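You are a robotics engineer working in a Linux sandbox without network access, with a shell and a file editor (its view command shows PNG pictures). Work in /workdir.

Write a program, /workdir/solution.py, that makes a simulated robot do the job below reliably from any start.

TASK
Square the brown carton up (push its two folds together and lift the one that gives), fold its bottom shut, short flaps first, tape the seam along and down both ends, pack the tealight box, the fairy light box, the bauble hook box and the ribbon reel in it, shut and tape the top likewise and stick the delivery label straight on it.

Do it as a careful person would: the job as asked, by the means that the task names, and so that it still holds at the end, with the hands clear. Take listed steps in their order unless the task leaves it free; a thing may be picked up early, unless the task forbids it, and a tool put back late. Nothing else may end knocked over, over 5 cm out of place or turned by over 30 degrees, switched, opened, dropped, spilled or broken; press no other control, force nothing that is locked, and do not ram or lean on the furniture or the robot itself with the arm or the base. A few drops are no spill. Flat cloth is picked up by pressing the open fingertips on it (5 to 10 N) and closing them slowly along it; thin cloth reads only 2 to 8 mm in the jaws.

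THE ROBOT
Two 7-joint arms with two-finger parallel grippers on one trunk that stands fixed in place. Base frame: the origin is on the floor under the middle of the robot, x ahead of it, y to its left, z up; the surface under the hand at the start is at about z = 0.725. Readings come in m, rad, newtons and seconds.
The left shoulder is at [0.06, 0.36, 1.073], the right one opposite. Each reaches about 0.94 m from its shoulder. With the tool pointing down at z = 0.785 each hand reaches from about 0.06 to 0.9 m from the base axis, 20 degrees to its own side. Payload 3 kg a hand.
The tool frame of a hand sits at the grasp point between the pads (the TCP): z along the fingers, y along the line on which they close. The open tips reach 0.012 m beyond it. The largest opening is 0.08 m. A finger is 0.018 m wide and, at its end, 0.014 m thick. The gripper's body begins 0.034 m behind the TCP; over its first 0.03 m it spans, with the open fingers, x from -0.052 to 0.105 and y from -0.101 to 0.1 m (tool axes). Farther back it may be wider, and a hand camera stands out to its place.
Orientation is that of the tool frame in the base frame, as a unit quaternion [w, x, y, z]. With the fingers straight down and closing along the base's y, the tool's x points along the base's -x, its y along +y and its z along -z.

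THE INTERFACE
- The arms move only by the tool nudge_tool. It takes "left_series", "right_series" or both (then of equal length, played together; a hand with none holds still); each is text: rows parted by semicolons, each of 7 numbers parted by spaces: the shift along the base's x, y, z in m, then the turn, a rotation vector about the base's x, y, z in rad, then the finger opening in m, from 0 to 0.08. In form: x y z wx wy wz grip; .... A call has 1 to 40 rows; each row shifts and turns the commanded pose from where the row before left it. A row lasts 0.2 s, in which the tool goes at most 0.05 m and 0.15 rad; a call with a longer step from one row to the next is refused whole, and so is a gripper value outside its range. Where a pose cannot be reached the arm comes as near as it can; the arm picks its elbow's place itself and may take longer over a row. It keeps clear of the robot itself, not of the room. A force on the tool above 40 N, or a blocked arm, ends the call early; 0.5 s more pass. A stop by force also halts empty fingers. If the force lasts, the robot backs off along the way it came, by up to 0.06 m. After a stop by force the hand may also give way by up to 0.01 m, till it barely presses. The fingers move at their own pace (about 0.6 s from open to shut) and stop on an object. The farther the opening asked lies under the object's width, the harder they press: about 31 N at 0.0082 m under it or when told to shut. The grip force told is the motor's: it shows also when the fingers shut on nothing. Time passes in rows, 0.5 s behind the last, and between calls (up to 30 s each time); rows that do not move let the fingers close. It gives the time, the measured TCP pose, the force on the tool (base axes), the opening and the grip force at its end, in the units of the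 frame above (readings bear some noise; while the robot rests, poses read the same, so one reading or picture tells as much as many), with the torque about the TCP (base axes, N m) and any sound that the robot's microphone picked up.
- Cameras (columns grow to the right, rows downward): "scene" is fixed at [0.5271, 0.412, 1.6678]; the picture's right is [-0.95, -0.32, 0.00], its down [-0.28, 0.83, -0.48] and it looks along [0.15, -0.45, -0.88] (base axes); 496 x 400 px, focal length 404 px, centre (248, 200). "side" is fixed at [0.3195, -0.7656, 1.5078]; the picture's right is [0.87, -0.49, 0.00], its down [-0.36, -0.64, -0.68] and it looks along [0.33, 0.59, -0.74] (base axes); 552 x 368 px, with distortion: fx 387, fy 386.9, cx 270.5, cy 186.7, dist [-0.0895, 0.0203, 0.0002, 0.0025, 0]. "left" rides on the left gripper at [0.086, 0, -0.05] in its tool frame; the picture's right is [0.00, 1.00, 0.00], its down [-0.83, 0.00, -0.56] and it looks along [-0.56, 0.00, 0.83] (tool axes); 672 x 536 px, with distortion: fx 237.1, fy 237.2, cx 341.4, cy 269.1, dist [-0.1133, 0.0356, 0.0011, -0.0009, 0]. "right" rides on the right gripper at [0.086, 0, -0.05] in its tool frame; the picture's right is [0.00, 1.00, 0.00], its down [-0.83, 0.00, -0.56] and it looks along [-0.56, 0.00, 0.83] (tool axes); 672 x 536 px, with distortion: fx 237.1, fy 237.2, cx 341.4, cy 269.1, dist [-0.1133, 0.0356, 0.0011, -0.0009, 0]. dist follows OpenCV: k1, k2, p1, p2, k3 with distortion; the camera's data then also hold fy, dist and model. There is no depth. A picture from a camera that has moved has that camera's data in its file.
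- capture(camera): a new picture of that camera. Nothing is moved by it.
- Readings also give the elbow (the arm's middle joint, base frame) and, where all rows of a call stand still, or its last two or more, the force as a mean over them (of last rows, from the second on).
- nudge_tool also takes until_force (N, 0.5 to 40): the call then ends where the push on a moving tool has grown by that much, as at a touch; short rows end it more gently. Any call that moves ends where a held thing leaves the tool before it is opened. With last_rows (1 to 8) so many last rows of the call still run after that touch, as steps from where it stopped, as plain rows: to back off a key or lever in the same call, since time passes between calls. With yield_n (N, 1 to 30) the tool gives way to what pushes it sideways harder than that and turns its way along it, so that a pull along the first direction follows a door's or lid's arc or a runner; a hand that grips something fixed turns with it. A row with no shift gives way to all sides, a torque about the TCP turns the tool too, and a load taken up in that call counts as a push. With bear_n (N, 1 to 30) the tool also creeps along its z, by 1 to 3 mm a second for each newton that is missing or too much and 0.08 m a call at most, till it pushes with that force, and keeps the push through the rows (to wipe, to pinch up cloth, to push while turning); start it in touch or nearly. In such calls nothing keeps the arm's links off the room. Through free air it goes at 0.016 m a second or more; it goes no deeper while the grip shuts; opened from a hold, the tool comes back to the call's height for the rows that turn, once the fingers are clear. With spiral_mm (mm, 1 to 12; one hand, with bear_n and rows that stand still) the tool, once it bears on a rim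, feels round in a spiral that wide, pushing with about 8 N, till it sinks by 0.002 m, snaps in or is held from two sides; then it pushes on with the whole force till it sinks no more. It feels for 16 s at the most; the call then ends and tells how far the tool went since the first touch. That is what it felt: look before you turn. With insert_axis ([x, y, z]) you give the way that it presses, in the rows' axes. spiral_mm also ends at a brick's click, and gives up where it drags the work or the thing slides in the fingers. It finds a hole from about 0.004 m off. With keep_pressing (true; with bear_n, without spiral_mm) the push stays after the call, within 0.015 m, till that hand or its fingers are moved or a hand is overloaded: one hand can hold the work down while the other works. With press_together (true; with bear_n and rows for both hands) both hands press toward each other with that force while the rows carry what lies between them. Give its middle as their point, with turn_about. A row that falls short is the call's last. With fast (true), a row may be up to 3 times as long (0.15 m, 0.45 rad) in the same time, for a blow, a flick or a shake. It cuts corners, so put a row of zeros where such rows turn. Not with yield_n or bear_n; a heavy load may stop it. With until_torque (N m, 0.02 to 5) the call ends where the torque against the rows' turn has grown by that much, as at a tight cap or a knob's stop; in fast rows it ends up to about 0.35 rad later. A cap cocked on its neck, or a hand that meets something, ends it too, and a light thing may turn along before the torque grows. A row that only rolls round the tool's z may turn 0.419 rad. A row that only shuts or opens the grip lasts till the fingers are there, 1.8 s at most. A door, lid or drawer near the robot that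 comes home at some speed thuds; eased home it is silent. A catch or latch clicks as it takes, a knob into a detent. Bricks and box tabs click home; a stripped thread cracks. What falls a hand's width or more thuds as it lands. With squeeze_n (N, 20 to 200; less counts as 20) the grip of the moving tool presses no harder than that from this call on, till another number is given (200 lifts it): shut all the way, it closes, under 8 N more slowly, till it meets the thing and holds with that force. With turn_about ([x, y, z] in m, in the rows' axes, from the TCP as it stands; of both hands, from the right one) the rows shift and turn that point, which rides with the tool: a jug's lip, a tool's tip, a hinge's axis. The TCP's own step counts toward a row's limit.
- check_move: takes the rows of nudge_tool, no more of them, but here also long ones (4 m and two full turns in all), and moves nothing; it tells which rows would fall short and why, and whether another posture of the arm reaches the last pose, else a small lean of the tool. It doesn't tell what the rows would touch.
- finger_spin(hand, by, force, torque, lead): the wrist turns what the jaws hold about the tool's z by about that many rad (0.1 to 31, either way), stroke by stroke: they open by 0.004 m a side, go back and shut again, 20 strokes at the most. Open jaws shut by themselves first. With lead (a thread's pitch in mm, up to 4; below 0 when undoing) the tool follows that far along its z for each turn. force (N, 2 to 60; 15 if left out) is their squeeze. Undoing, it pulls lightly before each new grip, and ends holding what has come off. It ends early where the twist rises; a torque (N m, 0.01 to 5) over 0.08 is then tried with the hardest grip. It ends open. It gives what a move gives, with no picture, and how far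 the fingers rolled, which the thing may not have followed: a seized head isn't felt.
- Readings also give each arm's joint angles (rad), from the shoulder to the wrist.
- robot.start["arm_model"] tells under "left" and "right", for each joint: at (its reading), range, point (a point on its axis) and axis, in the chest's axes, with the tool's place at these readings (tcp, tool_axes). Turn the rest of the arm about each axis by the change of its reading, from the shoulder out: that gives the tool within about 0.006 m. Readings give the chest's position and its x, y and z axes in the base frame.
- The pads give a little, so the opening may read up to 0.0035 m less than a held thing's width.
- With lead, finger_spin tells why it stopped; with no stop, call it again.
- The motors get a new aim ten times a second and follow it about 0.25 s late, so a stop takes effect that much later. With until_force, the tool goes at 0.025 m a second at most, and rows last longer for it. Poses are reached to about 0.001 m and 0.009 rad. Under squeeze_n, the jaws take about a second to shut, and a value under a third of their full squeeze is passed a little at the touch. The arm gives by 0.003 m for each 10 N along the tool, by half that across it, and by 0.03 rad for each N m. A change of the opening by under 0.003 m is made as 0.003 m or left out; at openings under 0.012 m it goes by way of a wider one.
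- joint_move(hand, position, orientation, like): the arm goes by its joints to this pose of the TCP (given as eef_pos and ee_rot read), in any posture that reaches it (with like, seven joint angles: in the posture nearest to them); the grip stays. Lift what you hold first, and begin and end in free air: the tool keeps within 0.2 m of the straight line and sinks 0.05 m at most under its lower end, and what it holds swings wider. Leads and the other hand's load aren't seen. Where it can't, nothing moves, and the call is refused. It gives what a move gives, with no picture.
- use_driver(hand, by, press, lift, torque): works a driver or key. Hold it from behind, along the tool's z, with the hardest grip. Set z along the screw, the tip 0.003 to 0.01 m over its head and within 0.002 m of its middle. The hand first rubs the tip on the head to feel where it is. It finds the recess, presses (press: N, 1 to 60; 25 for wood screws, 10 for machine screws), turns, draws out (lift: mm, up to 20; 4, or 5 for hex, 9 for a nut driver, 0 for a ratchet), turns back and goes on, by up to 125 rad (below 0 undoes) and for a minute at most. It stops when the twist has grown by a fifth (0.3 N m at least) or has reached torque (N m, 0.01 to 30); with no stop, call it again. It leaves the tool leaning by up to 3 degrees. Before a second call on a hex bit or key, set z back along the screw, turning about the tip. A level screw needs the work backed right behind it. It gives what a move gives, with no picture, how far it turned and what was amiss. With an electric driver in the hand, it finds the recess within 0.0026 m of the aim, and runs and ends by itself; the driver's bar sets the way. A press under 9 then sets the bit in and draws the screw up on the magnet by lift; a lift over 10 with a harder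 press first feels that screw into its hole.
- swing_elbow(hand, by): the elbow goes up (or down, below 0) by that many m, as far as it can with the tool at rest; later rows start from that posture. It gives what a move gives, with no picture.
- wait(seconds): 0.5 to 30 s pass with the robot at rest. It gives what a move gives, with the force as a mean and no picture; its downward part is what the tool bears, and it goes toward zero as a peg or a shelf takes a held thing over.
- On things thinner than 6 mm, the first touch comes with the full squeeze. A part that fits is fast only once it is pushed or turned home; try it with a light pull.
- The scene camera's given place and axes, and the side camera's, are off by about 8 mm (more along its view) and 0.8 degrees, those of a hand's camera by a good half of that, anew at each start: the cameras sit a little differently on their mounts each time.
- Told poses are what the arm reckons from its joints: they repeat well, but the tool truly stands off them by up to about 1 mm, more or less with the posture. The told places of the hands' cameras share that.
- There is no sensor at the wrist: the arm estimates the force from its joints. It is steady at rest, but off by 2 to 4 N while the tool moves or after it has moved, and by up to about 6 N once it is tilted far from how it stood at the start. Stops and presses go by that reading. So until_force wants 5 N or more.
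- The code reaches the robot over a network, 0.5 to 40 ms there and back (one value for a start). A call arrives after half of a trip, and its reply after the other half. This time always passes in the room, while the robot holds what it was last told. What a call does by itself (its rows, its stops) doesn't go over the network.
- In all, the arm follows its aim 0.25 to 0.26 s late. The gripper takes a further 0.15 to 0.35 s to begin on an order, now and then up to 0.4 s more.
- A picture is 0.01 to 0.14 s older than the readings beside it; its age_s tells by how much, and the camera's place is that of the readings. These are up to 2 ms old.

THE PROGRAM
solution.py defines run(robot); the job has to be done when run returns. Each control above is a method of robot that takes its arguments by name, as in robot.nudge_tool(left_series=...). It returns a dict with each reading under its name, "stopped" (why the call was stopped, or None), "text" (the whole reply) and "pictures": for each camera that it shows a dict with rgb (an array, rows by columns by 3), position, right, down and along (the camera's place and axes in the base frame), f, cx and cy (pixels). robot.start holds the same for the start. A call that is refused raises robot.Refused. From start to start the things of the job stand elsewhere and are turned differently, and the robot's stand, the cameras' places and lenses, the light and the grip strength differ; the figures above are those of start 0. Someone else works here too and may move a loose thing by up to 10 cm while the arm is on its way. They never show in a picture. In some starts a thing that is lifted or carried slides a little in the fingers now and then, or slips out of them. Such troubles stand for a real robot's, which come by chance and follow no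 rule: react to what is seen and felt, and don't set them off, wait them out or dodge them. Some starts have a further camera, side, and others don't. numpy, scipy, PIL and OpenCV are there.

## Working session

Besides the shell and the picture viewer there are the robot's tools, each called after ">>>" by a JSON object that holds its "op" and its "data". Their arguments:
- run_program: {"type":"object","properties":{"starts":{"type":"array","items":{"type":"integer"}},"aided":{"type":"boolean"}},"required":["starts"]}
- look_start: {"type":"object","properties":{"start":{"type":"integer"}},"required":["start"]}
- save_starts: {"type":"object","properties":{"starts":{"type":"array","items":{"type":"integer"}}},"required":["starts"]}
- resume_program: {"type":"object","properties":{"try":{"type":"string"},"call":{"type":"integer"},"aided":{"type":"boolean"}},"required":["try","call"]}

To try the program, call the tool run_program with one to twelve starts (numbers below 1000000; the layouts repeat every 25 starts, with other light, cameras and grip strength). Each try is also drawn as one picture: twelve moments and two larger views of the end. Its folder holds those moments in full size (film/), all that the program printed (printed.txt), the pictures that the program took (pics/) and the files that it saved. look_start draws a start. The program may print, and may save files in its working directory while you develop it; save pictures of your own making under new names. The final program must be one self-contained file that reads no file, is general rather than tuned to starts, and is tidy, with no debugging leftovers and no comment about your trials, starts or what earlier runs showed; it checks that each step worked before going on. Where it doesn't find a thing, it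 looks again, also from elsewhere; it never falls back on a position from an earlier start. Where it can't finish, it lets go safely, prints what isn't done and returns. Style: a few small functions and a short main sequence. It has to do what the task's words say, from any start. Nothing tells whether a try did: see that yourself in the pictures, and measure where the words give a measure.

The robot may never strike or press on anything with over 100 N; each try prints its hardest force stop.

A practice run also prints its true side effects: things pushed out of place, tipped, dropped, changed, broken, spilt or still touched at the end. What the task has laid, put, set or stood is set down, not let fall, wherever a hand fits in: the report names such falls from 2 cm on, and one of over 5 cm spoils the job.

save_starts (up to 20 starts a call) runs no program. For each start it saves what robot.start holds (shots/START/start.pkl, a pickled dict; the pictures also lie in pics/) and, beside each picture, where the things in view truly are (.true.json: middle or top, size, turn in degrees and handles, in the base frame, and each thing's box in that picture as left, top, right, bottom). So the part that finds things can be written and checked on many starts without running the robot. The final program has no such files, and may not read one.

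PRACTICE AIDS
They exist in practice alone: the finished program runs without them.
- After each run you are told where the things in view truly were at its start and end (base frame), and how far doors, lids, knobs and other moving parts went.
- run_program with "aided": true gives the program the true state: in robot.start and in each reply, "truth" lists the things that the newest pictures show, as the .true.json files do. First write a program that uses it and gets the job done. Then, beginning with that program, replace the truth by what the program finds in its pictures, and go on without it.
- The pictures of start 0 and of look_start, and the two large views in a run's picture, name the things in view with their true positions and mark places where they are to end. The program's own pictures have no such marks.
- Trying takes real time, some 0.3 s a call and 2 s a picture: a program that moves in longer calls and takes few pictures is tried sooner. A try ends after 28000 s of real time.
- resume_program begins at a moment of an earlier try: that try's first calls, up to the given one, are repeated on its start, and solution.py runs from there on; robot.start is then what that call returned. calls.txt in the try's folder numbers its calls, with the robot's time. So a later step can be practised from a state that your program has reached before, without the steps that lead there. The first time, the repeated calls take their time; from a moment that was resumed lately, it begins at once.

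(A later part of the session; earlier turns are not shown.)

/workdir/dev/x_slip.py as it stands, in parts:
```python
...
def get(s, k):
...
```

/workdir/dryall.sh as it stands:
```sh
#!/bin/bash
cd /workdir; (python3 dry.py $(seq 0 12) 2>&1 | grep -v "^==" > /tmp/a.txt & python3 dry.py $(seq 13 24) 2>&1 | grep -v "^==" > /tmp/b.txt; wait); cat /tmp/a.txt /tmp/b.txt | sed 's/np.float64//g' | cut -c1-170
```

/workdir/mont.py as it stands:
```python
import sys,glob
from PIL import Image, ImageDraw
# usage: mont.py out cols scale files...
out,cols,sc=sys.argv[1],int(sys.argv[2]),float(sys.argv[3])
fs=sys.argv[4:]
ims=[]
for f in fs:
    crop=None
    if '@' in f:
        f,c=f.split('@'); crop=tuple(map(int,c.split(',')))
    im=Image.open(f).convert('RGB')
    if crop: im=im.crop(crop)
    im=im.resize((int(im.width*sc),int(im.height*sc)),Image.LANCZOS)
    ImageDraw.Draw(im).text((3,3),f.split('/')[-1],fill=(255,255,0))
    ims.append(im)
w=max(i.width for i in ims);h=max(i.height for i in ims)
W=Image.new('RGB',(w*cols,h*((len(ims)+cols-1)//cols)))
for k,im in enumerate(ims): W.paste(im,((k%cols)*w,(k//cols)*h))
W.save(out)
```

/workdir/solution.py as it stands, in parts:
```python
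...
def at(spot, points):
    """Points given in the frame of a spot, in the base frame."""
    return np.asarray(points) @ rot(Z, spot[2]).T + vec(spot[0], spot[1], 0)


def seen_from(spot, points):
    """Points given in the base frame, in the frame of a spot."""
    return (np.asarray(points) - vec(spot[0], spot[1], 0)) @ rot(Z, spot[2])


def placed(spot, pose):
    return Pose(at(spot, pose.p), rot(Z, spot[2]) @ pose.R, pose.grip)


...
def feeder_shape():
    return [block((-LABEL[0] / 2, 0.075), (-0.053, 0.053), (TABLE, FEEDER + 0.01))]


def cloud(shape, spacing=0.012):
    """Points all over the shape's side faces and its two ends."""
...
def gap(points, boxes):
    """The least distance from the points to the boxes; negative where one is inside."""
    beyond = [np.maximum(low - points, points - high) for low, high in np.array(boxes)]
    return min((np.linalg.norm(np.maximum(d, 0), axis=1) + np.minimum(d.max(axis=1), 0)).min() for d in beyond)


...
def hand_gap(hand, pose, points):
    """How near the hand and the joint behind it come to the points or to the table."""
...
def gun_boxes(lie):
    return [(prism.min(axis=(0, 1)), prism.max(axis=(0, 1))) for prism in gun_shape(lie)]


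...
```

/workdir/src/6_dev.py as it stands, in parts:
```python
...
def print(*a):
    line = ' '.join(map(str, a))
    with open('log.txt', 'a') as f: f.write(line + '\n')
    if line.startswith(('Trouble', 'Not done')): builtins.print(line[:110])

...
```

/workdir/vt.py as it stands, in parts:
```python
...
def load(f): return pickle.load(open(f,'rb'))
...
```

```bash
cd /workdir && for s in 141 142 143 144 145 146 147 148 149 150 151 152; do echo "#### $s"; grep -E "INJECT|Trouble|^==|^   \[|taped|label skew|poke|tipped|dragged|slide|hanging|laid|bring" runs/062_start$s/log.txt | grep -vE "^== [0-3] " | awk '!/^Trouble: a thing has slipped/' | sed -e "s/'attempt:[0-9]*', //; s/np.float64//g" | cut -c1-150 | uniq | head -44; done 2>&1 | head -330
```

```text
#### 141
   bring tealight box ('left', array([  0.,  -0.,   0., -28.])) [  0.7          0.34       -27.56484475]
== 4 tape the bottom call 105 t=242.3
   taped [1. 1. 1.] [60, 62]
== 5 put the tape gun down call 146 t=333.0
== 6 stand the carton upright call 146 t=333.0
== 7 open the top call 171 t=389.4
== 8 pack the tealight box call 190 t=427.9
Trouble: the tealight box has been moved
   ['pack:1464', 'put_in:1444', 'pick:1374', 'close_in:860', 'approach:850', 'require:33'] 437.7
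== 9 pack the fairy light box call 238 t=499.6
== 10 pack the bauble hook box call 257 t=529.1
== 11 pack the ribbon reel call 276 t=552.9
INJECT ribbon reel [0.733 0.007 0.979] 574.8
   ['pack:1464', 'put_in:1445', 'approach:845', 'travel:205', 'move:176', 'require:33'] 577.7
INJECT ribbon reel [0.752 0.021 0.981] 625.5
   ['pack:1464', 'put_in:1445', 'approach:845', 'travel:205', 'move:176', 'require:33'] 628.4
   bring ribbon reel None None
Trouble: the ribbon reel cannot be gripped
   ['pack:1464', 'put_in:1443', 'require:33'] 666.3
   bring ribbon reel None None
Trouble: the ribbon reel cannot be gripped
   ['pack:1464', 'put_in:1443', 'require:33'] 705.4
   bring ribbon reel None None
Trouble: the ribbon reel cannot be gripped
   ['pack:1464', 'put_in:1443', 'require:33'] 745.2
   bring ribbon reel None None
Trouble: the ribbon reel cannot be gripped
   ['pack:1464', 'put_in:1443', 'require:33'] 779.6
#### 142
   bring fairy light box ('left', array([ -4., -22.,   0., -11.])) [  0.7          0.34       -11.37043476]
   bring bauble hook box ('left', array([   8.,  -44.,    0., -169.])) [ 0.68        0.16       45.85190341]
== 4 tape the bottom call 121 t=268.3
   taped [1. 1. 1.] [61, 41]
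== 5 put the tape gun down call 162 t=359.5
== 6 stand the carton upright call 162 t=359.5
== 7 open the top call 187 t=416.4
== 8 pack the tealight box call 206 t=454.3
INJECT tealight box [ 0.66  -0.129  0.98 ] 472.2
   ['pack:1464', 'put_in:1445', 'approach:845', 'travel:205', 'move:176', 'require:33'] 473.8
== 9 pack the fairy light box call 250 t=514.5
INJECT fairy light box [0.67  0.314 0.98 ] 528.9
   ['pack:1464', 'put_in:1445', 'approach:845', 'travel:205', 'move:176', 'require:33'] 530.2
== 10 pack the bauble hook box call 298 t=583.4
INJECT bauble hook box [0.663 0.037 0.98 ] 596.2
   ['pack:1464', 'put_in:1445', 'approach:845', 'travel:205', 'move:176', 'require:33'] 597.5
INJECT bauble hook box [0.669 0.031 0.98 ] 641.5
   ['pack:1464', 'put_in:1445', 'approach:845', 'travel:205', 'move:176', 'require:33'] 643.0
   bring bauble hook box ('left', array([-23.,  -9.,   0., -99.])) [  0.72         0.26       -96.47845521]
== 11 pack the ribbon reel call 396 t=734.2
== 12 fold the top shut call 415 t=756.6
== 13 tape the top call 442 t=832.7
INJECT tape gun [ 0.714 -0.357  0.907] 858.8
   ['tape:1294', 'run_tape:1248', 'roll:1244', 'move:176', 'require:33'] 859.9
   poke 0 [ 0.    -0.008  0.754] [  0.747  -0.375 -42.097] [  7.   7.  -0. 138.]
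   dragged [-0.047 -0.05   0.   ] [-0.4  5.9  7.6]
   ['tape:1289', 'tidy_up:1615', '<genexpr>:1615', 'lift_gun:1523', 'lay_gun:1508', 'move:176', 'require:33'] 981.2
   hanging 0.0221 [-1.3  1.6 -8.5] [-0.31, 0.32, -0.1]
   laid 0.0221 [-3.2  2.5  2.9] [-0.46, -0.48, -0.08] 
   taped [1. 1. 1.] [75, 80]
== 14 stick the label on call 614 t=1186.7
   label skew -0.15613795230273553
== 15 put the tape gun back call 658 t=1272.1
== end call 658 t=1272.1
#### 143
   bring ribbon reel ('left', array([ -0., -22.,   0.,  -0.])) [ 0.7   0.34 -0.5 ]
== 4 tape the bottom call 105 t=238.8
   taped [1. 1. 1.] [61, 62]
== 5 put the tape gun down call 146 t=330.8
== 6 stand the carton upright call 146 t=330.8
== 7 open the top call 171 t=386.5
== 8 pack the tealight box call 190 t=424.3
== 9 pack the fairy light box call 209 t=451.7
INJECT fairy light box [0.656 0.116 0.98 ] 466.4
   ['pack:1464', 'put_in:1445', 'approach:845', 'travel:205', 'move:176', 'require:33'] 467.9
INJECT fairy light box [0.642 0.017 0.979] 515.4
   ['pack:1464', 'put_in:1445', 'approach:845', 'travel:205', 'move:176', 'require:33'] 516.7
INJECT fairy light box [0.674 0.069 0.98 ] 563.1
   ['pack:1464', 'put_in:1445', 'approach:845', 'travel:205', 'move:176', 'require:33'] 564.5
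   bring fairy light box None None
Trouble: the fairy light box cannot be gripped
   ['pack:1464', 'put_in:1443', 'require:33'] 603.4
   bring fairy light box None None
Trouble: the fairy light box cannot be gripped
   ['pack:1464', 'put_in:1443', 'require:33'] 644.3
   bring fairy light box None None
Trouble: the fairy light box cannot be gripped
   ['pack:1464', 'put_in:1443', 'require:33'] 683.9
#### 144
   bring fairy light box ('left', array([ -29.,  -23.,    0., -211.])) [  0.72         0.34       -50.22039707]
== 4 tape the bottom call 106 t=250.5
INJECT tape gun [ 0.736 -0.364  0.973] 279.1
   ['tape:1294', 'run_tape:1248', 'roll:1244', 'move:176', 'require:33'] 280.2
   poke 1 [ 0.    -0.008  0.754] [ 0.697 -0.281 -6.161] [25. -3.  0. 84.]
   dragged [ 0.038 -0.109 -0.   ] [-2.7  2.9 10.7]
   hanging 0.0219 [-0.1  0.7 -2.4] [-0.18, -0.23, -0.01]
   laid 0.0219 [ 0.3 -0.1  0.3] [-0.15, -0.05, 0.02] 
   taped [1. 1. 1.] [61, 64]
== 5 put the tape gun down call 259 t=587.3
== 6 stand the carton upright call 259 t=587.3
== 7 open the top call 284 t=644.0
== 8 pack the tealight box call 303 t=682.9
== 9 pack the fairy light box call 322 t=710.3
== 10 pack the bauble hook box call 341 t=736.9
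== 11 pack the ribbon reel call 360 t=759.1
== 12 fold the top shut call 381 t=794.5
== 13 tape the top call 408 t=869.5
   taped [1. 1. 1.] [80, 80]
== 14 stick the label on call 449 t=964.3
   label skew 0.04370843853237716
== 15 put the tape gun back call 495 t=1057.5
== end call 495 t=1057.5
#### 145
   bring bauble hook box ('left', array([ 0., -0.,  0., 56.])) [ 0.62        0.26       56.27282238]
== 4 tape the bottom call 105 t=243.4
   taped [1. 1. 1.] [60, 60]
== 5 put the tape gun down call 146 t=335.3
== 6 stand the carton upright call 146 t=335.3
== 7 open the top call 171 t=392.4
== 8 pack the tealight box call 190 t=431.2
Trouble: the tealight box has been moved
   ['pack:1464', 'put_in:1444', 'pick:1374', 'close_in:857', 'approach:850', 'require:33'] 437.2
INJECT tealight box [0.773 0.098 0.98 ] 484.1
   ['pack:1464', 'put_in:1445', 'approach:845', 'travel:205', 'move:176', 'require:33'] 485.5
INJECT tealight box [0.747 0.033 0.98 ] 528.7
   ['pack:1464', 'put_in:1445', 'approach:845', 'travel:205', 'move:176', 'require:33'] 530.0
   bring tealight box ('left', array([-30.,   2.,   0., -68.])) [  0.7          0.32       -56.50071992]
INJECT tealight box [0.722 0.239 0.845] 584.5
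   ['pack:1464', 'put_in:1441', 'move_aside:1417', 'set_down:1384', 'travel:205', 'move:176', 'require:33'] 586.1
Trouble: the tealight box is not seen in the carton
   ['pack:1465', 'require:33'] 634.5
Trouble: the tealight box is not seen in the carton
   ['pack:1465', 'require:33'] 676.1
#### 146
   bring bauble hook box ('left', array([  -8.,  -24.,    0., -198.])) [ 0.72        0.28       71.92732393]
   bring fairy light box ('left', array([  0.,  -0.,   0., -53.])) [  0.62         0.28       -53.02226725]
== 4 tape the bottom call 121 t=268.8
INJECT tape gun [ 0.834 -0.195  1.038] 297.5
   ['tape:1294', 'run_tape:1248', 'roll:1244', 'move:176', 'require:33'] 299.6
   slide [ 0.64  -0.138 -7.119] [ 0.662  0.041 -7.119] [ 0.2  9.6 -1.2] [ 0.5 -9.3  3.9]
Trouble: the tape gun cannot be reached
   ['tape:1289', 'tidy_up:1615', 'require:33'] 404.1
Trouble: the tape gun cannot be reached
   ['tape:1289', 'tidy_up:1615', 'require:33'] 439.6
Trouble: the tape gun cannot be reached
   ['tape:1289', 'tidy_up:1615', 'require:33'] 471.3
Trouble: the tape gun cannot be reached
   ['tape:1289', 'tidy_up:1615', 'require:33'] 503.5
Trouble: the tape gun cannot be reached
   ['tape:1289', 'tidy_up:1615', 'require:33'] 538.9
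#### 147
   bring fairy light box ('left', array([  -1.,   12.,    0., -177.])) [0.72       0.26       2.99776942]
   bring bauble hook box ('left', array([ -19.,  -31.,    0., -191.])) [  0.66         0.34       -29.47771797]
   bring ribbon reel ('left', array([ 0., -0.,  0., -0.])) [ 0.6   0.26 -0.5 ]
== 4 tape the bottom call 138 t=305.3
   taped [1. 1. 1.] [59, 61]
== 5 put the tape gun down call 179 t=396.5
== 6 stand the carton upright call 179 t=396.5
== 7 open the top call 204 t=452.1
== 8 pack the tealight box call 223 t=490.5
== 9 pack the fairy light box call 242 t=517.8
== 10 pack the bauble hook box call 262 t=552.0
INJECT bauble hook box [0.657 0.202 0.979] 567.1
   ['pack:1464', 'put_in:1445', 'approach:845', 'travel:205', 'move:176', 'require:33'] 570.0
INJECT bauble hook box [0.667 0.183 0.979] 613.4
   ['pack:1464', 'put_in:1445', 'approach:845', 'travel:205', 'move:176', 'require:33'] 615.6
INJECT bauble hook box [0.667 0.184 0.979] 661.0
   ['pack:1464', 'put_in:1445', 'approach:845', 'travel:205', 'move:176', 'require:33'] 663.1
INJECT bauble hook box [ 0.648 -0.11   0.968] 712.1
   ['pack:1464', 'put_in:1445', 'approach:845', 'travel:205', 'move:176', 'require:33'] 714.4
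== 11 pack the ribbon reel call 399 t=758.6
== 12 fold the top shut call 419 t=787.3
== 13 tape the top call 446 t=864.2
   taped [1. 1. 1.] [80, 80]
== 14 stick the label on call 487 t=960.5
   label skew 0.13779114345690147
== 15 put the tape gun back call 531 t=1045.5
== end call 531 t=1045.5
#### 148
   bring fairy light box ('left', array([-13., -25.,   0., -27.])) [  0.68         0.3        -41.82592994]
   bring bauble hook box ('left', array([  -2.,  -15.,    0., -189.])) [ 0.6         0.24       80.89829881]
== 4 tape the bottom call 122 t=273.6
   taped [1. 1. 1.] [62, 63]
== 5 put the tape gun down call 163 t=365.2
== 6 stand the carton upright call 163 t=365.2
== 7 open the top call 188 t=421.5
== 8 pack the tealight box call 207 t=459.6
== 9 pack the fairy light box call 226 t=486.5
INJECT fairy light box [0.646 0.182 0.98 ] 502.1
   ['pack:1464', 'put_in:1445', 'approach:845', 'travel:205', 'move:176', 'require:33'] 503.7
INJECT fairy light box [0.636 0.088 0.979] 548.3
   ['pack:1464', 'put_in:1445', 'approach:845', 'travel:205', 'move:176', 'require:33'] 549.9
== 10 pack the bauble hook box call 307 t=610.1
INJECT bauble hook box [ 0.647 -0.111  0.85 ] 627.0
   ['pack:1464', 'put_in:1447', 'move:176', 'require:33'] 628.6
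== 11 pack the ribbon reel call 351 t=672.0
   ['pack:1464', 'put_in:1445', 'approach:845', 'travel:205', 'move:176', 'require:33'] 690.1
INJECT ribbon reel [0.71  0.124 0.892] 740.6
   ['pack:1464', 'put_in:1445', 'approach:845', 'travel:205', 'move:176', 'require:33'] 742.5
== 12 fold the top shut call 433 t=802.5
== 13 tape the top call 460 t=878.5
   ['tape:1294', 'run_tape:1248', 'roll:1244', 'move:176', 'require:33'] 903.7
   poke 0 [ 0.    -0.008  0.754] [  0.783  -0.324 -23.68 ] [  4.   9.  -0. 156.]
   dragged [-0.048 -0.066  0.   ] [3.3 4.  5.3]
   taped [1. 1. 1.] [80, 80]
== 14 stick the label on call 575 t=1125.5
   label skew 0.25257045782606724
== 15 put the tape gun back call 619 t=1209.5
== end call 619 t=1209.5
#### 149
   bring fairy light box ('left', array([-21., -19.,   0., -48.])) [  0.6          0.26       -83.00037437]
== 4 tape the bottom call 106 t=241.7
Trouble: stopped in row 2 (right hand): the force on the tool passed its limit at 40 N (the readings are from after the stop); the commanded pose is n
   ['tape:1293', 'take_gun:1196', 'move:179', 'require:33'] 259.9
Trouble: stopped in row 2 (right hand): the force on the tool passed its limit at 40 N (the readings are from after the stop); the commanded pose is n
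   ['tape:1293', 'take_gun:1196', 'move:179', 'require:33'] 310.5
Trouble: stopped in row 2 (right hand): the force on the tool passed its limit at 40 N (the readings are from after the stop); the commanded pose is n
   ['tape:1293', 'take_gun:1196', 'move:179', 'require:33'] 361.6
Trouble: stopped in row 2 (right hand): the force on the tool passed its limit at 40 N (the readings are from after the stop); the commanded pose is n
   ['tape:1293', 'take_gun:1196', 'move:179', 'require:33'] 413.7
INJECT tape gun [ 0.791 -0.246  1.045] 473.4
   ['tape:1294', 'run_tape:1248', 'roll:1244', 'move:176', 'require:33'] 474.7
   poke 0 [ 0.    -0.008  0.754] [   0.886   -0.219 -133.855] [ 47. -11.   0.  76.]
   dragged [-0.116 -0.136 -0.   ] [0.8 3.5 5.9]
   poke 0 [ 0.    -0.008  0.754] [   0.78    -0.342 -133.997] [ 7. -7.  0. 46.]
   dragged [-0.08  -0.118  0.   ] [1.5 3.5 7.8]
   hanging 0.0221 [ 2.2  0.9 -4.3] [-0.26, 0.47, -0.03]
   laid 0.0221 [ 2.5 -0.1  4.3] [0.04, -0.06, 0.0] 
Trouble: stopped in row 6 (right hand): the force on the tool passed its limit at 40 N (the readings are from after the stop); the commanded pose is n
   ['tape:1289', 'tidy_up:1612', 'put_gun_back:1212', 'move:179', 'require:33'] 708.2
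#### 150
   bring bauble hook box ('left', array([  -5.,  -36.,    0., -167.])) [  0.76        0.28      -80.8984465]
== 4 tape the bottom call 105 t=247.4
INJECT tape gun [ 0.722 -0.339  1.013] 274.1
   ['tape:1294', 'run_tape:1248', 'roll:1244', 'move:176', 'require:33'] 275.2
   poke 1 [ 0.    -0.008  0.754] [   0.863   -0.311 -100.111] [  9. -24.   0.  20.]
   dragged [-0.128 -0.044 -0.   ] [2.5 3.1 3.1]
   slide [ 0.636 -0.134 -6.96 ] [ 0.656  0.034 -6.778] [-0.7  8.9  0.8] [ 0.9 -9.9  1. ]
   hanging 0.0219 [ 1.1 -1.8 -5.2] [0.23, -0.11, -0.02]
   laid 0.0217 [-2.1 -1.2  5.2] [-0.19, -1.4, -0.47] 
   slide [ 0.656  0.034 -7.061] [ 0.646 -0.14  -7.   ] [-2.1  9.   1.3] [ 0.7 -9.8  1. ]
INJECT tape gun [ 0.827 -0.162  1.031] 575.6
   ['tape:1294', 'run_tape:1248', 'roll:1244', 'move:176', 'require:33'] 576.7
   slide [ 0.623 -0.135 -8.339] [ 0.647  0.032 -8.189] [-0.5  7.7  0.6] [  0.1 -10.3   0.7]
Trouble: the tape gun cannot be reached
   ['tape:1289', 'tidy_up:1615', 'require:33'] 699.1
Trouble: the tape gun cannot be reached
   ['tape:1289', 'tidy_up:1615', 'require:33'] 737.8
Trouble: the tape gun cannot be reached
   ['tape:1289', 'tidy_up:1615', 'require:33'] 773.7
Trouble: the tape gun cannot be reached
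   ['tape:1289', 'tidy_up:1615', 'require:33'] 811.3
#### 151
== 4 tape the bottom call 89 t=221.6
   taped [1. 1. 1.] [62, 63]
== 5 put the tape gun down call 130 t=314.5
== 6 stand the carton upright call 130 t=314.5
== 7 open the top call 155 t=370.2
== 8 pack the tealight box call 174 t=408.6
== 9 pack the fairy light box call 193 t=437.0
INJECT fairy light box [0.642 0.102 0.98 ] 451.9
   ['pack:1464', 'put_in:1445', 'approach:845', 'travel:205', 'move:176', 'require:33'] 455.6
INJECT fairy light box [ 0.615 -0.156  0.907] 504.0
   ['pack:1464', 'put_in:1446', 'move:176', 'require:33'] 506.9
== 10 pack the bauble hook box call 265 t=545.6
== 11 pack the ribbon reel call 284 t=570.6
INJECT ribbon reel [ 0.642 -0.169  0.979] 588.6
   ['pack:1464', 'put_in:1445', 'approach:845', 'travel:205', 'move:176', 'require:33'] 591.9
   bring ribbon reel None None
Trouble: the ribbon reel cannot be gripped
   ['pack:1464', 'put_in:1443', 'require:33'] 641.7
   bring ribbon reel None None
Trouble: the ribbon reel cannot be gripped
   ['pack:1464', 'put_in:1443', 'require:33'] 684.0
   bring ribbon reel None None
Trouble: the ribbon reel cannot be gripped
   ['pack:1464', 'put_in:1443', 'require:33'] 723.6
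   bring ribbon reel None None
Trouble: the ribbon reel cannot be gripped
   ['pack:1464', 'put_in:1443', 'require:33'] 768.5
   bring ribbon reel None None
Trouble: the ribbon reel cannot be gripped
   ['pack:1464', 'put_in:1443', 'require:33'] 808.9
#### 152
   bring fairy light box ('left', array([ 43., -16.,   0., -93.])) [  0.76         0.24       -63.35014805]
   bring bauble hook box ('left', array([  -9.,  -24.,    0., -200.])) [ 0.6         0.34       90.08212169]
== 4 tape the bottom call 122 t=277.9
   taped [1. 1. 1.] [60, 59]
== 5 put the tape gun down call 163 t=372.5
== 6 stand the carton upright call 163 t=372.5
== 7 open the top call 188 t=430.4
== 8 pack the tealight box call 207 t=468.4
INJECT tealight box [0.639 0.128 0.98 ] 485.9
   ['pack:1464', 'put_in:1445', 'approach:845', 'travel:205', 'move:176', 'require:33'] 488.0
INJECT tealight box [ 0.662 -0.166  0.878] 538.9
   ['pack:1464', 'put_in:1446', 'move:176', 'require:33'] 541.0
== 9 pack the fairy light box call 282 t=579.3
== 10 pack the bauble hook box call 301 t=608.4
== 11 pack the ribbon reel call 320 t=631.4
== 12 fold the top shut call 339 t=652.5
== 13 tape the top call 369 t=729.5
INJECT tape gun [ 0.822 -0.167  0.961] 761.2
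   ['tape:1294', 'run_tape:1248', 'roll:1244', 'move:176', 'require:33'] 762.5
   poke 3 [ 0.    -0.008  0.754] [ 0.808 -0.207  1.422] [  1. -25.   0.   1.]
Trouble: the hand did not meet the tape gun
   ['tape:1289', 'tidy_up:1615', '<genexpr>:1615', 'drag_gun:1590', 'require:33'] 819.4
   poke 3 [ 0.    -0.008  0.754] [ 0.807 -0.209 -1.432] [ -1. -25.   0.  -1.]
Trouble: the hand did not meet the tape gun
   ['tape:1289', 'tidy_up:1615', '<genexpr>:1615', 'drag_gun:1590', 'require:33'] 871.0
Trouble: the tape gun is not where it was
   ['tape:1289', 'tidy_up:1615', '<genexpr>:1615', 'drag_gun:1586', 'approach:846', 'look:757', 'require:33'] 912.5
   poke 3 [ 0.    -0.008  0.754] [ 0.807 -0.208 -3.148] [ -1. -25.   0.  -3.]
   dragged [ 0.033 -0.182 -0.   ] [0.9 2.2 0.3]
   poke 3 [ 0.    -0.008  0.754] [ 0.811 -0.207 -1.343] [ -1. -25.   0.  -1.]
Trouble: the hand did not meet the tape gun
   ['tape:1289', 'tidy_up:1615', '<genexpr>:1615', 'drag_gun:1590', 'require:33'] 1012.8
   poke 3 [ 0.    -0.008  0.754] [ 0.808 -0.208 -5.504] [ -2. -25.   0.  -6.]
Trouble: the hand did not meet the tape gun
   ['tape:1289', 'tidy_up:1615', '<genexpr>:1615', 'drag_gun:1590', 'require:33'] 1061.2
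```

```bash
cd /workdir && cat lk.py | head -30; ls runs/062_start146/film | head -20; ls runs/062_start149/*.pkl | sed -n '30,42p'; python3 mont.py /tmp/m.png 2 1.3 $(ls runs/062_start146/film/* | tail -2) $(ls runs/062_start150/film/* | tail -2)
```

```text
"""lk.py out cols scale run:idx[:cam][@crop]... montage of look pickles"""
import sys,glob,pickle,cv2,os,subprocess
fs=[]
for a in sys.argv[4:]:
    crop=''
    if '@' in a: a,crop=a.split('@'); crop='@'+crop
    r,i,*c=a.split(':'); L=sorted(glob.glob(f'runs/{r.replace("_","_start")}{"" if "_" in r else "*"}/look*.pkl')); f=L[int(i)] if i.startswith('-') else [x for x in L if f'look{int(i):03d}' in x][0]
    d=pickle.load(open(f,'rb'))
    for cam in c or d['pics']:
        o=f'/tmp/{r}_{os.path.basename(f)[4:-4]}_{cam}.png'; cv2.imwrite(o,d['pics'][cam]['rgb'][...,::-1]); fs.append(o+crop)
subprocess.run(['python3','mont.py',*sys.argv[1:4],*fs])
00_0s.png
01_33s.png
02_52s.png
03_75s.png
04_101s.png
05_147s.png
06_175s.png
07_224s.png
08_284s.png
09_369s.png
10_440s.png
11_547s.png
runs/062_start149/look030_inspect_carton_approach.pkl
runs/062_start149/look031_inspect_carton_approach.pkl
runs/062_start149/look032_press_flaps_approach.pkl
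runs/062_start149/look033_close_in_approach.pkl
runs/062_start149/look034_close_in_stays.pkl
runs/062_start149/look035_survey.pkl
runs/062_start149/look036_survey.pkl
runs/062_start149/look037_survey.pkl
runs/062_start149/look038_survey.pkl
runs/062_start149/look039_survey.pkl
runs/062_start149/look040_survey.pkl
runs/062_start149/look041_survey.pkl
runs/062_start149/look042_survey.pkl
```

View /tmp/m.png

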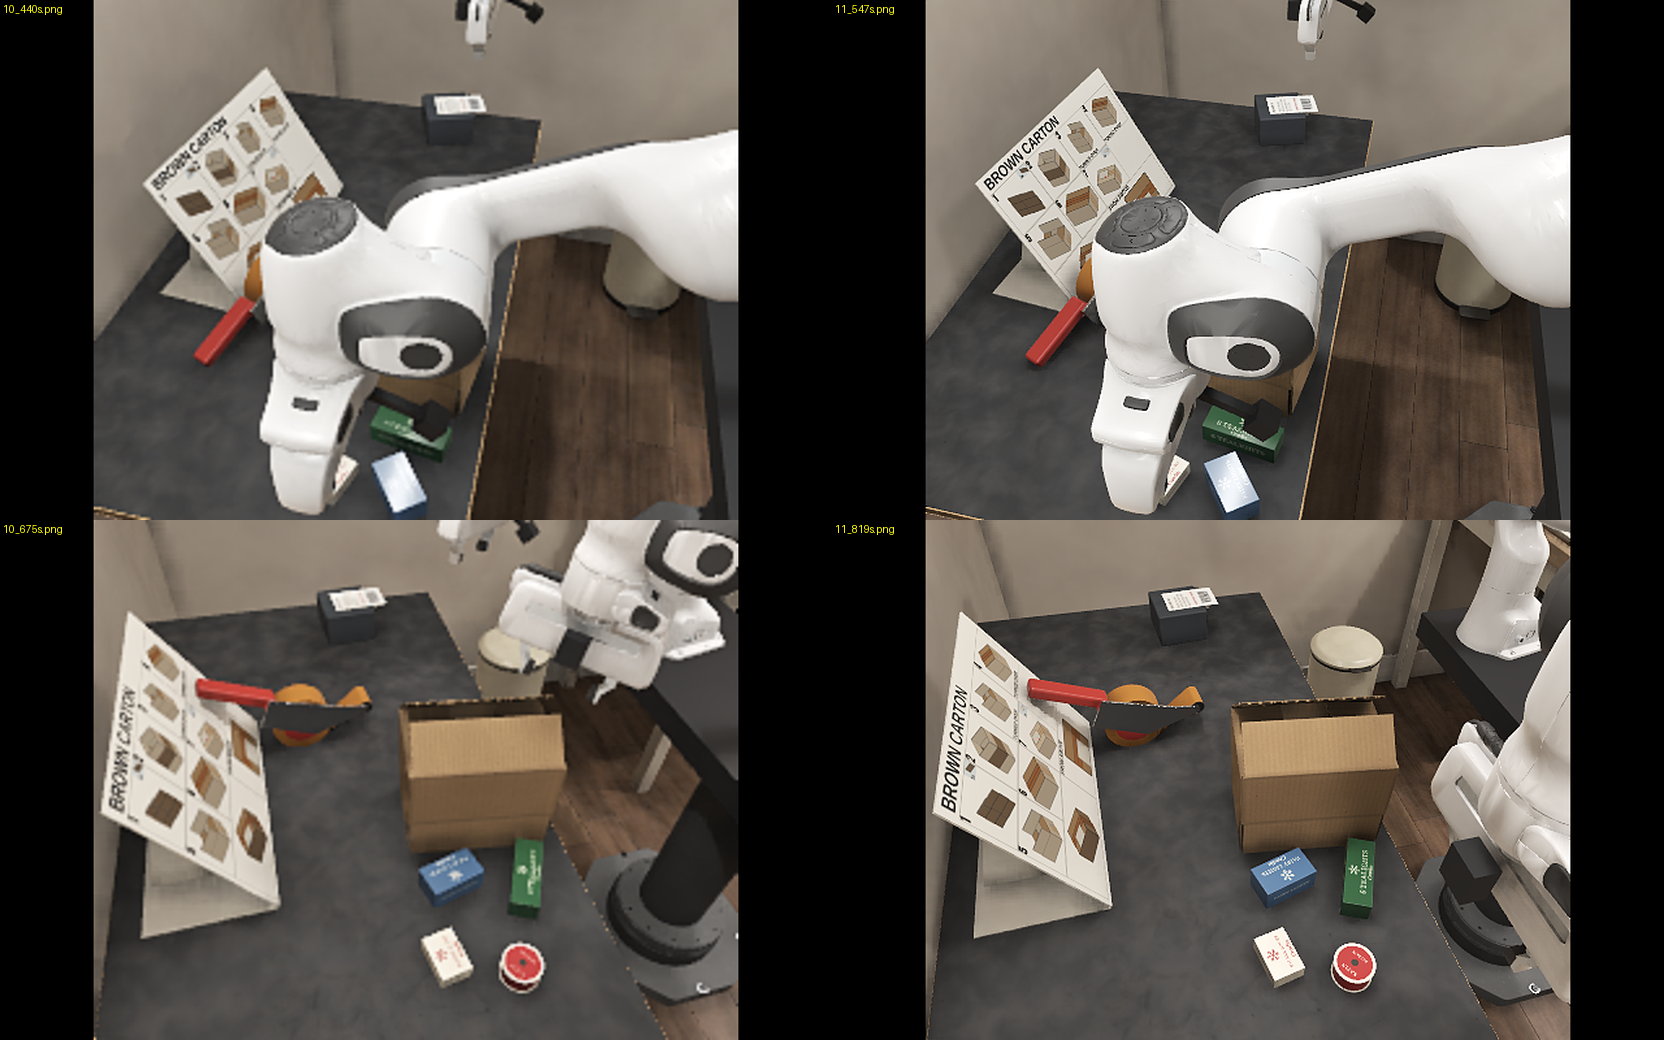

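```bash
cd /workdir && for s in 146 150 152; do echo "## $s"; awk '/INJECT tape/{n++} n>='$([ $s = 150 ] && echo 2 || echo 1) runs/062_start$s/log.txt | grep -E "sight tape|not to be" | head -14; done; cat > /tmp/gt.py <<'P'
import pickle,glob,sys
for s in sys.argv[1:]:
    last=None
    for f in sorted(glob.glob(f'/workdir/runs/{s}/look*.pkl')):
        d=pickle.load(open(f,'rb')); t=d['truth'].get('red tape gun')
        if t:
            k=(tuple(round(v,2) for v in t['centre']),round(t['yaw']))
            if k!=last: print(s,f.split('/')[-1][:30],{a:b for a,b in t.items() if a not in('name','box')})
            last=k
P
python3 /tmp/gt.py 062_start146 062_start150 062_start152 | cut -c1-220
```

```text
## 146
   sight tape gun 8 0.69 [ 0.9612  0.1836 89.7122] 
   sight tape gun 8 0.54 [  0.9772  -0.066  -82.9639] 
   sight tape gun 8 1.36 [   0.9318   -0.0526 -113.8274] 
   sight tape gun 8 0.55 [   0.9294   -0.0489 -116.5847] 
   sight tape gun 8 1.36 [   0.9318   -0.0526 -113.8274] 
   sight tape gun 8 0.55 [ 0.9599  0.1843 89.9498] 
   sight tape gun 8 0.39 [  0.7758  -0.005  163.3521] 
   sight tape gun 8 1.3 [   0.9315   -0.0515 -113.9153] 
   sight tape gun 8 0.36 [  0.7917   0.01   152.8718] 
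   sight tape gun 8 1.3 [   0.9315   -0.0515 -113.9153] 
   sight tape gun 8 0.54 [ 0.96    0.1861 89.9909] 
   sight tape gun 8 0.55 [  0.9503  -0.0617 -93.908 ] 
   sight tape gun 8 1.36 [   0.9316   -0.0515 -113.7336] 
   sight tape gun 8 0.39 [  0.7971   0.0138 150.8423] 
## 150
   sight tape gun 8 0.34 [ 1.1947 -0.3003 -0.4228] 
   sight tape gun 8 0.56 [  0.7302  -0.1332 151.2963] 
   sight tape gun 8 0.65 [   0.8946   -0.2196 -167.36  ] 
   sight tape gun 8 0.6 [ 0.8349 -0.223   0.9926] 
   sight tape gun 8 0.65 [   0.8946   -0.2196 -167.36  ] 
   sight tape gun 14 0.22 [ 1.2086 -0.3042 -0.2647] 
   sight tape gun 14 0.57 [  0.7235  -0.1482 157.0798] 
   sight tape gun 14 0.63 [   0.897    -0.2193 -167.4099] 
   sight tape gun 14 0.58 [ 0.8379 -0.2171  2.1154] 
   sight tape gun 14 0.63 [   0.897    -0.2193 -167.4099] 
The tape gun is not to be seen on the table.
   sight tape gun 8 0.34 [ 1.1939 -0.3014 -0.6781] 
   sight tape gun 8 0.27 [ 1.201  -0.3592 -0.6232] 
   sight tape gun 8 0.67 [   0.8942   -0.2182 -169.4642] 
## 152
   sight tape gun 8 0.32 [   0.9836   -0.1559 -164.3363] 
   sight tape gun 8 0.59 [  0.7036  -0.1767 164.5968] 
   sight tape gun 8 0.53 [   0.8694   -0.22   -205.3356] 
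   sight tape gun 8 0.7 [  0.8614  -0.2206 -18.3811] 
   sight tape gun 8 0.7 [  0.8614  -0.2206 -18.3811] 
   sight tape gun 1 0.83 [  0.8216  -0.2053 -10.0368] 
   sight tape gun 1 1.21 [ 0.8065 -0.2041  0.0292] 
   sight tape gun 1 0.97 [ 0.8078 -0.2066  1.4224] 
   sight tape gun 8 0.34 [   0.989    -0.156  -163.7902] 
   sight tape gun 8 0.62 [  0.7063  -0.1294 149.9819] 
   sight tape gun 8 0.54 [  0.7197  -0.1605 151.8326] 
   sight tape gun 8 0.72 [  0.8702  -0.2195 -18.3504] 
   sight tape gun 8 0.72 [  0.8702  -0.2195 -18.3504] 
   sight tape gun 1 0.9 [ 0.8344 -0.2054 -8.002 ] 
062_start146 look001_survey.pkl {'centre': [0.711, -0.482, 0.754], 'size': [0.307, 0.125, 0.058], 'yaw': 26.0, 'tilt': 0, 'foot_top_z': [0.725, 0.783], 'handles': [[0.634, -0.538, 0.754]]}
062_start150 look001_survey.pkl {'centre': [0.842, -0.392, 0.754], 'size': [0.307, 0.125, 0.058], 'yaw': -12.0, 'tilt': 0, 'foot_top_z': [0.725, 0.783], 'handles': [[0.747, -0.39, 0.754]]}
062_start150 look043_drag_gun_approach.pkl {'centre': [0.88, -0.277, 0.752], 'size': [0.307, 0.125, 0.058], 'yaw': -101.0, 'tilt': 176, 'foot_top_z': [0.712, 0.793], 'handles': [[0.914, -0.188, 0.746]]}
062_start150 look044_tidy_up_survey.pkl {'centre': [0.791, -0.319, 0.752], 'size': [0.307, 0.125, 0.058], 'yaw': -118.0, 'tilt': 176, 'foot_top_z': [0.712, 0.793], 'handles': [[0.85, -0.245, 0.746]]}
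062_start150 look074_close_in_approach.pkl {'centre': [0.739, -0.396, 0.754], 'size': [0.307, 0.125, 0.058], 'yaw': -3.0, 'tilt': 0, 'foot_top_z': [0.725, 0.783], 'handles': [[0.644, -0.407, 0.754]]}
062_start150 look076_tidy_up_put_gun_back.p {'centre': [0.843, -0.391, 0.754], 'size': [0.307, 0.125, 0.058], 'yaw': -12.0, 'tilt': 0, 'foot_top_z': [0.725, 0.783], 'handles': [[0.748, -0.39, 0.754]]}
062_start150 look094_survey.pkl {'centre': [0.926, -0.215, 0.802], 'size': [0.307, 0.125, 0.058], 'yaw': -174.0, 'tilt': 90, 'foot_top_z': [0.679, 0.925], 'handles': [[1.002, -0.207, 0.859]]}
062_start152 look003_survey.pkl {'centre': [0.85, -0.466, 0.754], 'size': [0.307, 0.125, 0.058], 'yaw': -6.0, 'tilt': 0, 'foot_top_z': [0.725, 0.783], 'handles': [[0.755, -0.473, 0.754]]}
062_start152 look038_run_tape_put_gun_back. {'centre': [0.849, -0.466, 0.754], 'size': [0.307, 0.125, 0.058], 'yaw': -7.0, 'tilt': 0, 'foot_top_z': [0.725, 0.783], 'handles': [[0.754, -0.472, 0.754]]}
062_start152 look118_survey.pkl {'centre': [0.899, -0.21, 0.809], 'size': [0.307, 0.125, 0.058], 'yaw': -173.0, 'tilt': 67, 'foot_top_z': [0.672, 0.946], 'handles': [[0.971, -0.193, 0.87]]}
```

```bash
cd /workdir && ls runs/062_start152/look*.pkl | tail -75 | head -12 | xargs -n1 basename | tr '\n' ' '; python3 mont.py /tmp/m.png 2 1.3 $(ls runs/062_start152/film/* | tail -1) $(ls runs/062_start149/film/* | tail -1) $(ls runs/062_start141/film/* | tail -1) $(ls runs/062_start143/film/* | tail -1)
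```

```text
look106_inspect_carton_approach.pkl look107_inspect_carton_approach.pkl look108_inspect_carton_approach.pkl look109_fold_long_flaps_approach.pkl look110_fold_long_flaps_approach.pkl look111_inspect_carton_approach.pkl look112_inspect_carton_approach.pkl look113_press_flaps_approach.pkl look114_close_in_approach.pkl look115_close_in_stays.pkl look116_survey.pkl look117_survey.pkl 
```

View /tmp/m.png

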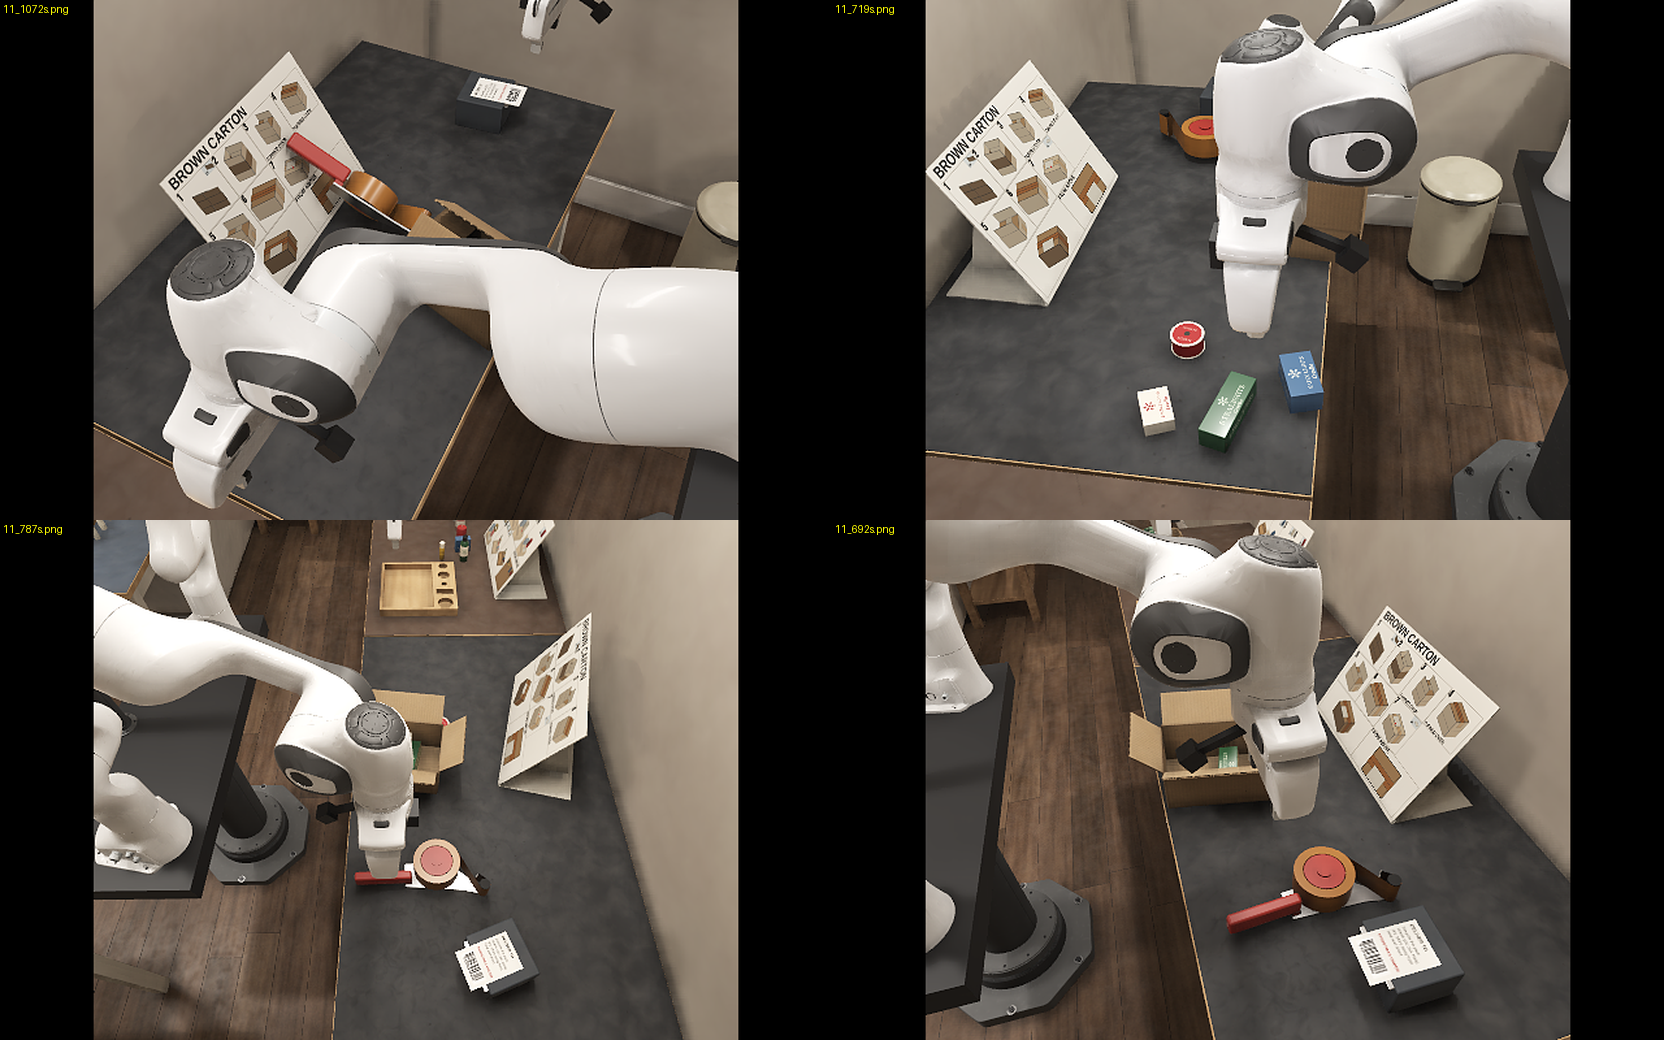

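```bash
cd /workdir && cat src/[1-5]_*.py > solution.py && cat > /tmp/fd.py <<'P'
import sys; sys.path.insert(0,'/workdir')
import pickle,glob,json,numpy as np, importlib.util
sp=importlib.util.spec_from_file_location('sol','/workdir/solution.py'); m=importlib.util.module_from_spec(sp); sp.loader.exec_module(m)
np.set_printoptions(suppress=True,precision=3)
seen={}
for d in sorted(glob.glob('/workdir/runs/0[56]*'),reverse=True):
    n=int(d.split('start')[1])%25
    if n in seen or not glob.glob(d+'/stage01.pkl'): continue
    try: st=pickle.load(open(d+'/stage01.pkl','rb'))
    except Exception: continue
    if 'spot' not in st or 'tape gun' not in st['spot'] or 'label' not in st['spot']: continue
    g,l=st['spot']['tape gun'],st['spot']['label']; P=m.at(l,m.cloud(m.feeder_shape(),0.005))
    seen[n]=(d[-12:],g,l,[round(m.hand_gap('right',m.placed(g+far*m.Y,m.GUN_GRASP),P),3) for far in (0,0.02,0.04)],round(m.gap(m.seen_from(g,P),m.gun_boxes(0)),3))
for n in sorted(seen): print(n,*seen[n])
for f in sorted(glob.glob('/workdir/runs/062_start149/look*.pkl')):
    t=pickle.load(open(f,'rb'))['truth']
    if 'label feeder' in t: print(t['label feeder'],t.get('delivery label')); break
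P
python3 /tmp/fd.py | sed 's/np.float64//g' | cut -c1-420; grep -A12 "INJECT ribbon" runs/062_start151/log.txt | cut -c1-150; grep -E "sight tape|at gun|gun back|^   gun" runs/062_start149/log.txt | head -20
```

```text
0 062_start150 [  0.877  -0.391 -11.783] [ 0.724 -0.573  4.042] [(0.015), (0.027), (0.027)] 0.08
1 062_start151 [ 0.791 -0.396  9.418] [  0.742  -0.628 -16.87 ] [(0.021), (0.027), (0.027)] 0.112
2 062_start152 [ 0.886 -0.461 -6.199] [ 0.763 -0.645  6.17 ] [(0.007), (0.027), (0.027)] 0.063
3 061_start128 [ 0.758 -0.371  4.918] [ 0.8   -0.544  0.105] [(0.027), (0.027), (0.027)] 0.047
4 061_start129 [ 0.76  -0.472 -4.259] [  0.876  -0.642 -14.131] [(0.027), (0.027), (0.027)] 0.027
5 061_start130 [ 0.804 -0.394 10.336] [ 0.719 -0.607  7.084] [(0.014), (0.027), (0.027)] 0.081
6 061_start131 [ 0.776 -0.466  2.713] [  0.838  -0.652 -33.017] [(0.027), (0.027), (0.027)] 0.041
7 061_start132 [ 0.802 -0.422 -3.725] [ 0.874 -0.593  0.986] [(0.027), (0.027), (0.027)] 0.038
8 061_start133 [ 0.823 -0.455  4.419] [  0.698  -0.687 -18.005] [(0.027), (0.027), (0.027)] 0.115
9 s/060_start9 [ 0.76  -0.471  5.002] [ 0.802 -0.645 -1.219] [(0.027), (0.027), (0.027)] 0.047
10 061_start135 [ 0.758 -0.47   4.737] [ 0.799 -0.643 -0.41 ] [(0.027), (0.027), (0.027)] 0.047
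11 061_start136 [ 0.758 -0.422  4.858] [ 0.8   -0.596 -0.258] [(0.027), (0.027), (0.027)] 0.047
12 061_start137 [ 0.767 -0.397  9.218] [ 0.751 -0.593 -6.884] [(-0.004), (0.016), (0.027)] 0.071
13 061_start138 [ 0.797 -0.426  3.548] [  0.877  -0.602 -18.091] [(0.027), (0.027), (0.027)] 0.038
14 056_start139 [ 0.856 -0.431  1.824] [ 0.908 -0.592  2.518] [(0.027), (0.027), (0.027)] 0.037
15 061_start140 [ 0.789 -0.444 -6.428] [  0.8    -0.616 -26.691] [(0.027), (0.027), (0.027)] 0.028
16 062_start141 [ 0.731 -0.443  1.392] [ 0.829 -0.66  19.627] [(0.027), (0.027), (0.027)] 0.079
17 062_start142 [ 0.86  -0.424  2.036] [  0.887  -0.618 -14.771] [(0.027), (0.027), (0.027)] 0.056
18 062_start143 [ 0.759 -0.472  5.061] [ 0.802 -0.646 -1.028] [(0.027), (0.027), (0.027)] 0.048
19 062_start144 [ 0.891 -0.474  8.377] [ 0.789 -0.698 18.558] [(0.014), (0.027), (0.027)] 0.09
20 062_start145 [ 0.799 -0.447 -0.822] [ 0.856 -0.661 -1.834] [(0.027), (0.027), (0.027)] 0.088
21 062_start146 [ 0.738 -0.459 25.629] [ 0.711 -0.706 18.814] [(0.027), (0.027), (0.027)] 0.104
22 062_start147 [ 0.791 -0.47  -0.246] [  0.797  -0.656 -11.362] [(0.027), (0.027), (0.027)] 0.055
23 062_start148 [ 0.819 -0.403 16.523] [ 0.734 -0.638 11.587] [(0.021), (0.027), (0.027)] 0.101
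24 062_start149 [ 0.873 -0.426  3.013] [ 0.82  -0.601 -5.248] [(-0.013), (0.004), (0.024)] 0.054
{'name': 'label feeder', 'centre': [0.846, -0.605, 0.762], 'size': [0.12, 0.118, 0.075], 'yaw': -95.0, 'tilt': 0, 'foot_top_z': [0.725, 0.8]} {'name': 'delivery label', 'centre': [0.821, -0.603, 0.8], 'size': [0.076, 0.114, 0.0], 'yaw': -95.0, 'tilt': 0, 'foot_top_z': [0.799, 0.801]}
INJECT ribbon reel [ 0.642 -0.169  0.979] 588.6
Trouble: a thing has slipped from the hand
   ['attempt:1769', 'pack:1464', 'put_in:1445', 'approach:845', 'travel:205', 'move:176', 'require:33'] 591.9
   sight carton 8 1.38 [ 0.6436 -0.1389 -7.5395] [ -1. -45. -48. -57. -56.]
   sight carton 8 0.39 [ 0.6542 -0.1378 -6.5852] [1. 0. 0. 0. 0.]
   sight carton 8 1.38 [ 0.6438 -0.1389 -7.4994] [ -1. -45. -48. -57. -56.]
   sight tape gun 8 1.76 [ 0.7941 -0.3962  9.0117] 
   sight label 8 1.81 [  0.7423  -0.6283 -17.2019] 
   sight ribbon reel 8 0.64 [ 0.8097 -0.4075 -0.5   ] 
   sight ribbon reel 8 0.94 [ 0.9718 -0.2185 -0.5   ] 
   sight ribbon reel 8 0.64 [ 0.8097 -0.4075 -0.5   ] 
   sight ribbon reel 14 0.63 [ 0.8212 -0.3844 -0.5   ] 
   sight ribbon reel 14 1.07 [ 0.9712 -0.2172 -0.5   ] 
   sight tape gun 8 1.31 [ 0.8729 -0.4262  3.1285] 
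   sight tape gun 8 1.8 [ 0.8727 -0.4263  3.0127] 
   sight tape gun 1 1.77 [ 0.8714 -0.4275  3.2796] 
   sight tape gun 1 1.78 [ 0.8722 -0.4276  3.278 ] 
   sight tape gun 8 1.77 [ 0.8716 -0.4263  3.0307] 
   sight tape gun 1 1.74 [ 0.8714 -0.4273  3.2374] 
   sight tape gun 1 1.53 [ 0.8678 -0.4279  3.5228] 
   sight tape gun 8 1.78 [ 0.8725 -0.4262  3.0854] 
   sight tape gun 1 1.75 [ 0.871  -0.4275  3.3245] 
   sight tape gun 1 1.74 [ 0.8716 -0.4272  3.4992] 
   sight tape gun 8 1.71 [ 0.872  -0.4259  2.9945] 
   sight tape gun 1 1.77 [ 0.8723 -0.4281  3.3205] 
   sight tape gun 1 1.85 [ 0.8756 -0.4275  3.1764] 
   sight tape gun 8 1.77 [ 0.8723 -0.4261  3.1414] 
   sight tape gun 1 1.75 [ 0.8741 -0.4266  3.4206] 
   sight tape gun 1 1.67 [ 0.8699 -0.4276  3.5326] 
   at gun [-1.6  2.6 11.4] (array([0.8, 1. , 7.3]), array([ 0.6, -0.3,  9.6]))
   gun 0.0221 22.0 (array([-0.7,  0.6,  0.1]), array([-0.7,  0.8, -1.9]))
   sight tape gun 8 1.67 [   0.8835   -0.2201 -134.1401] 
   sight tape gun 8 0.8 [   0.8839   -0.2229 -114.2766] 
```

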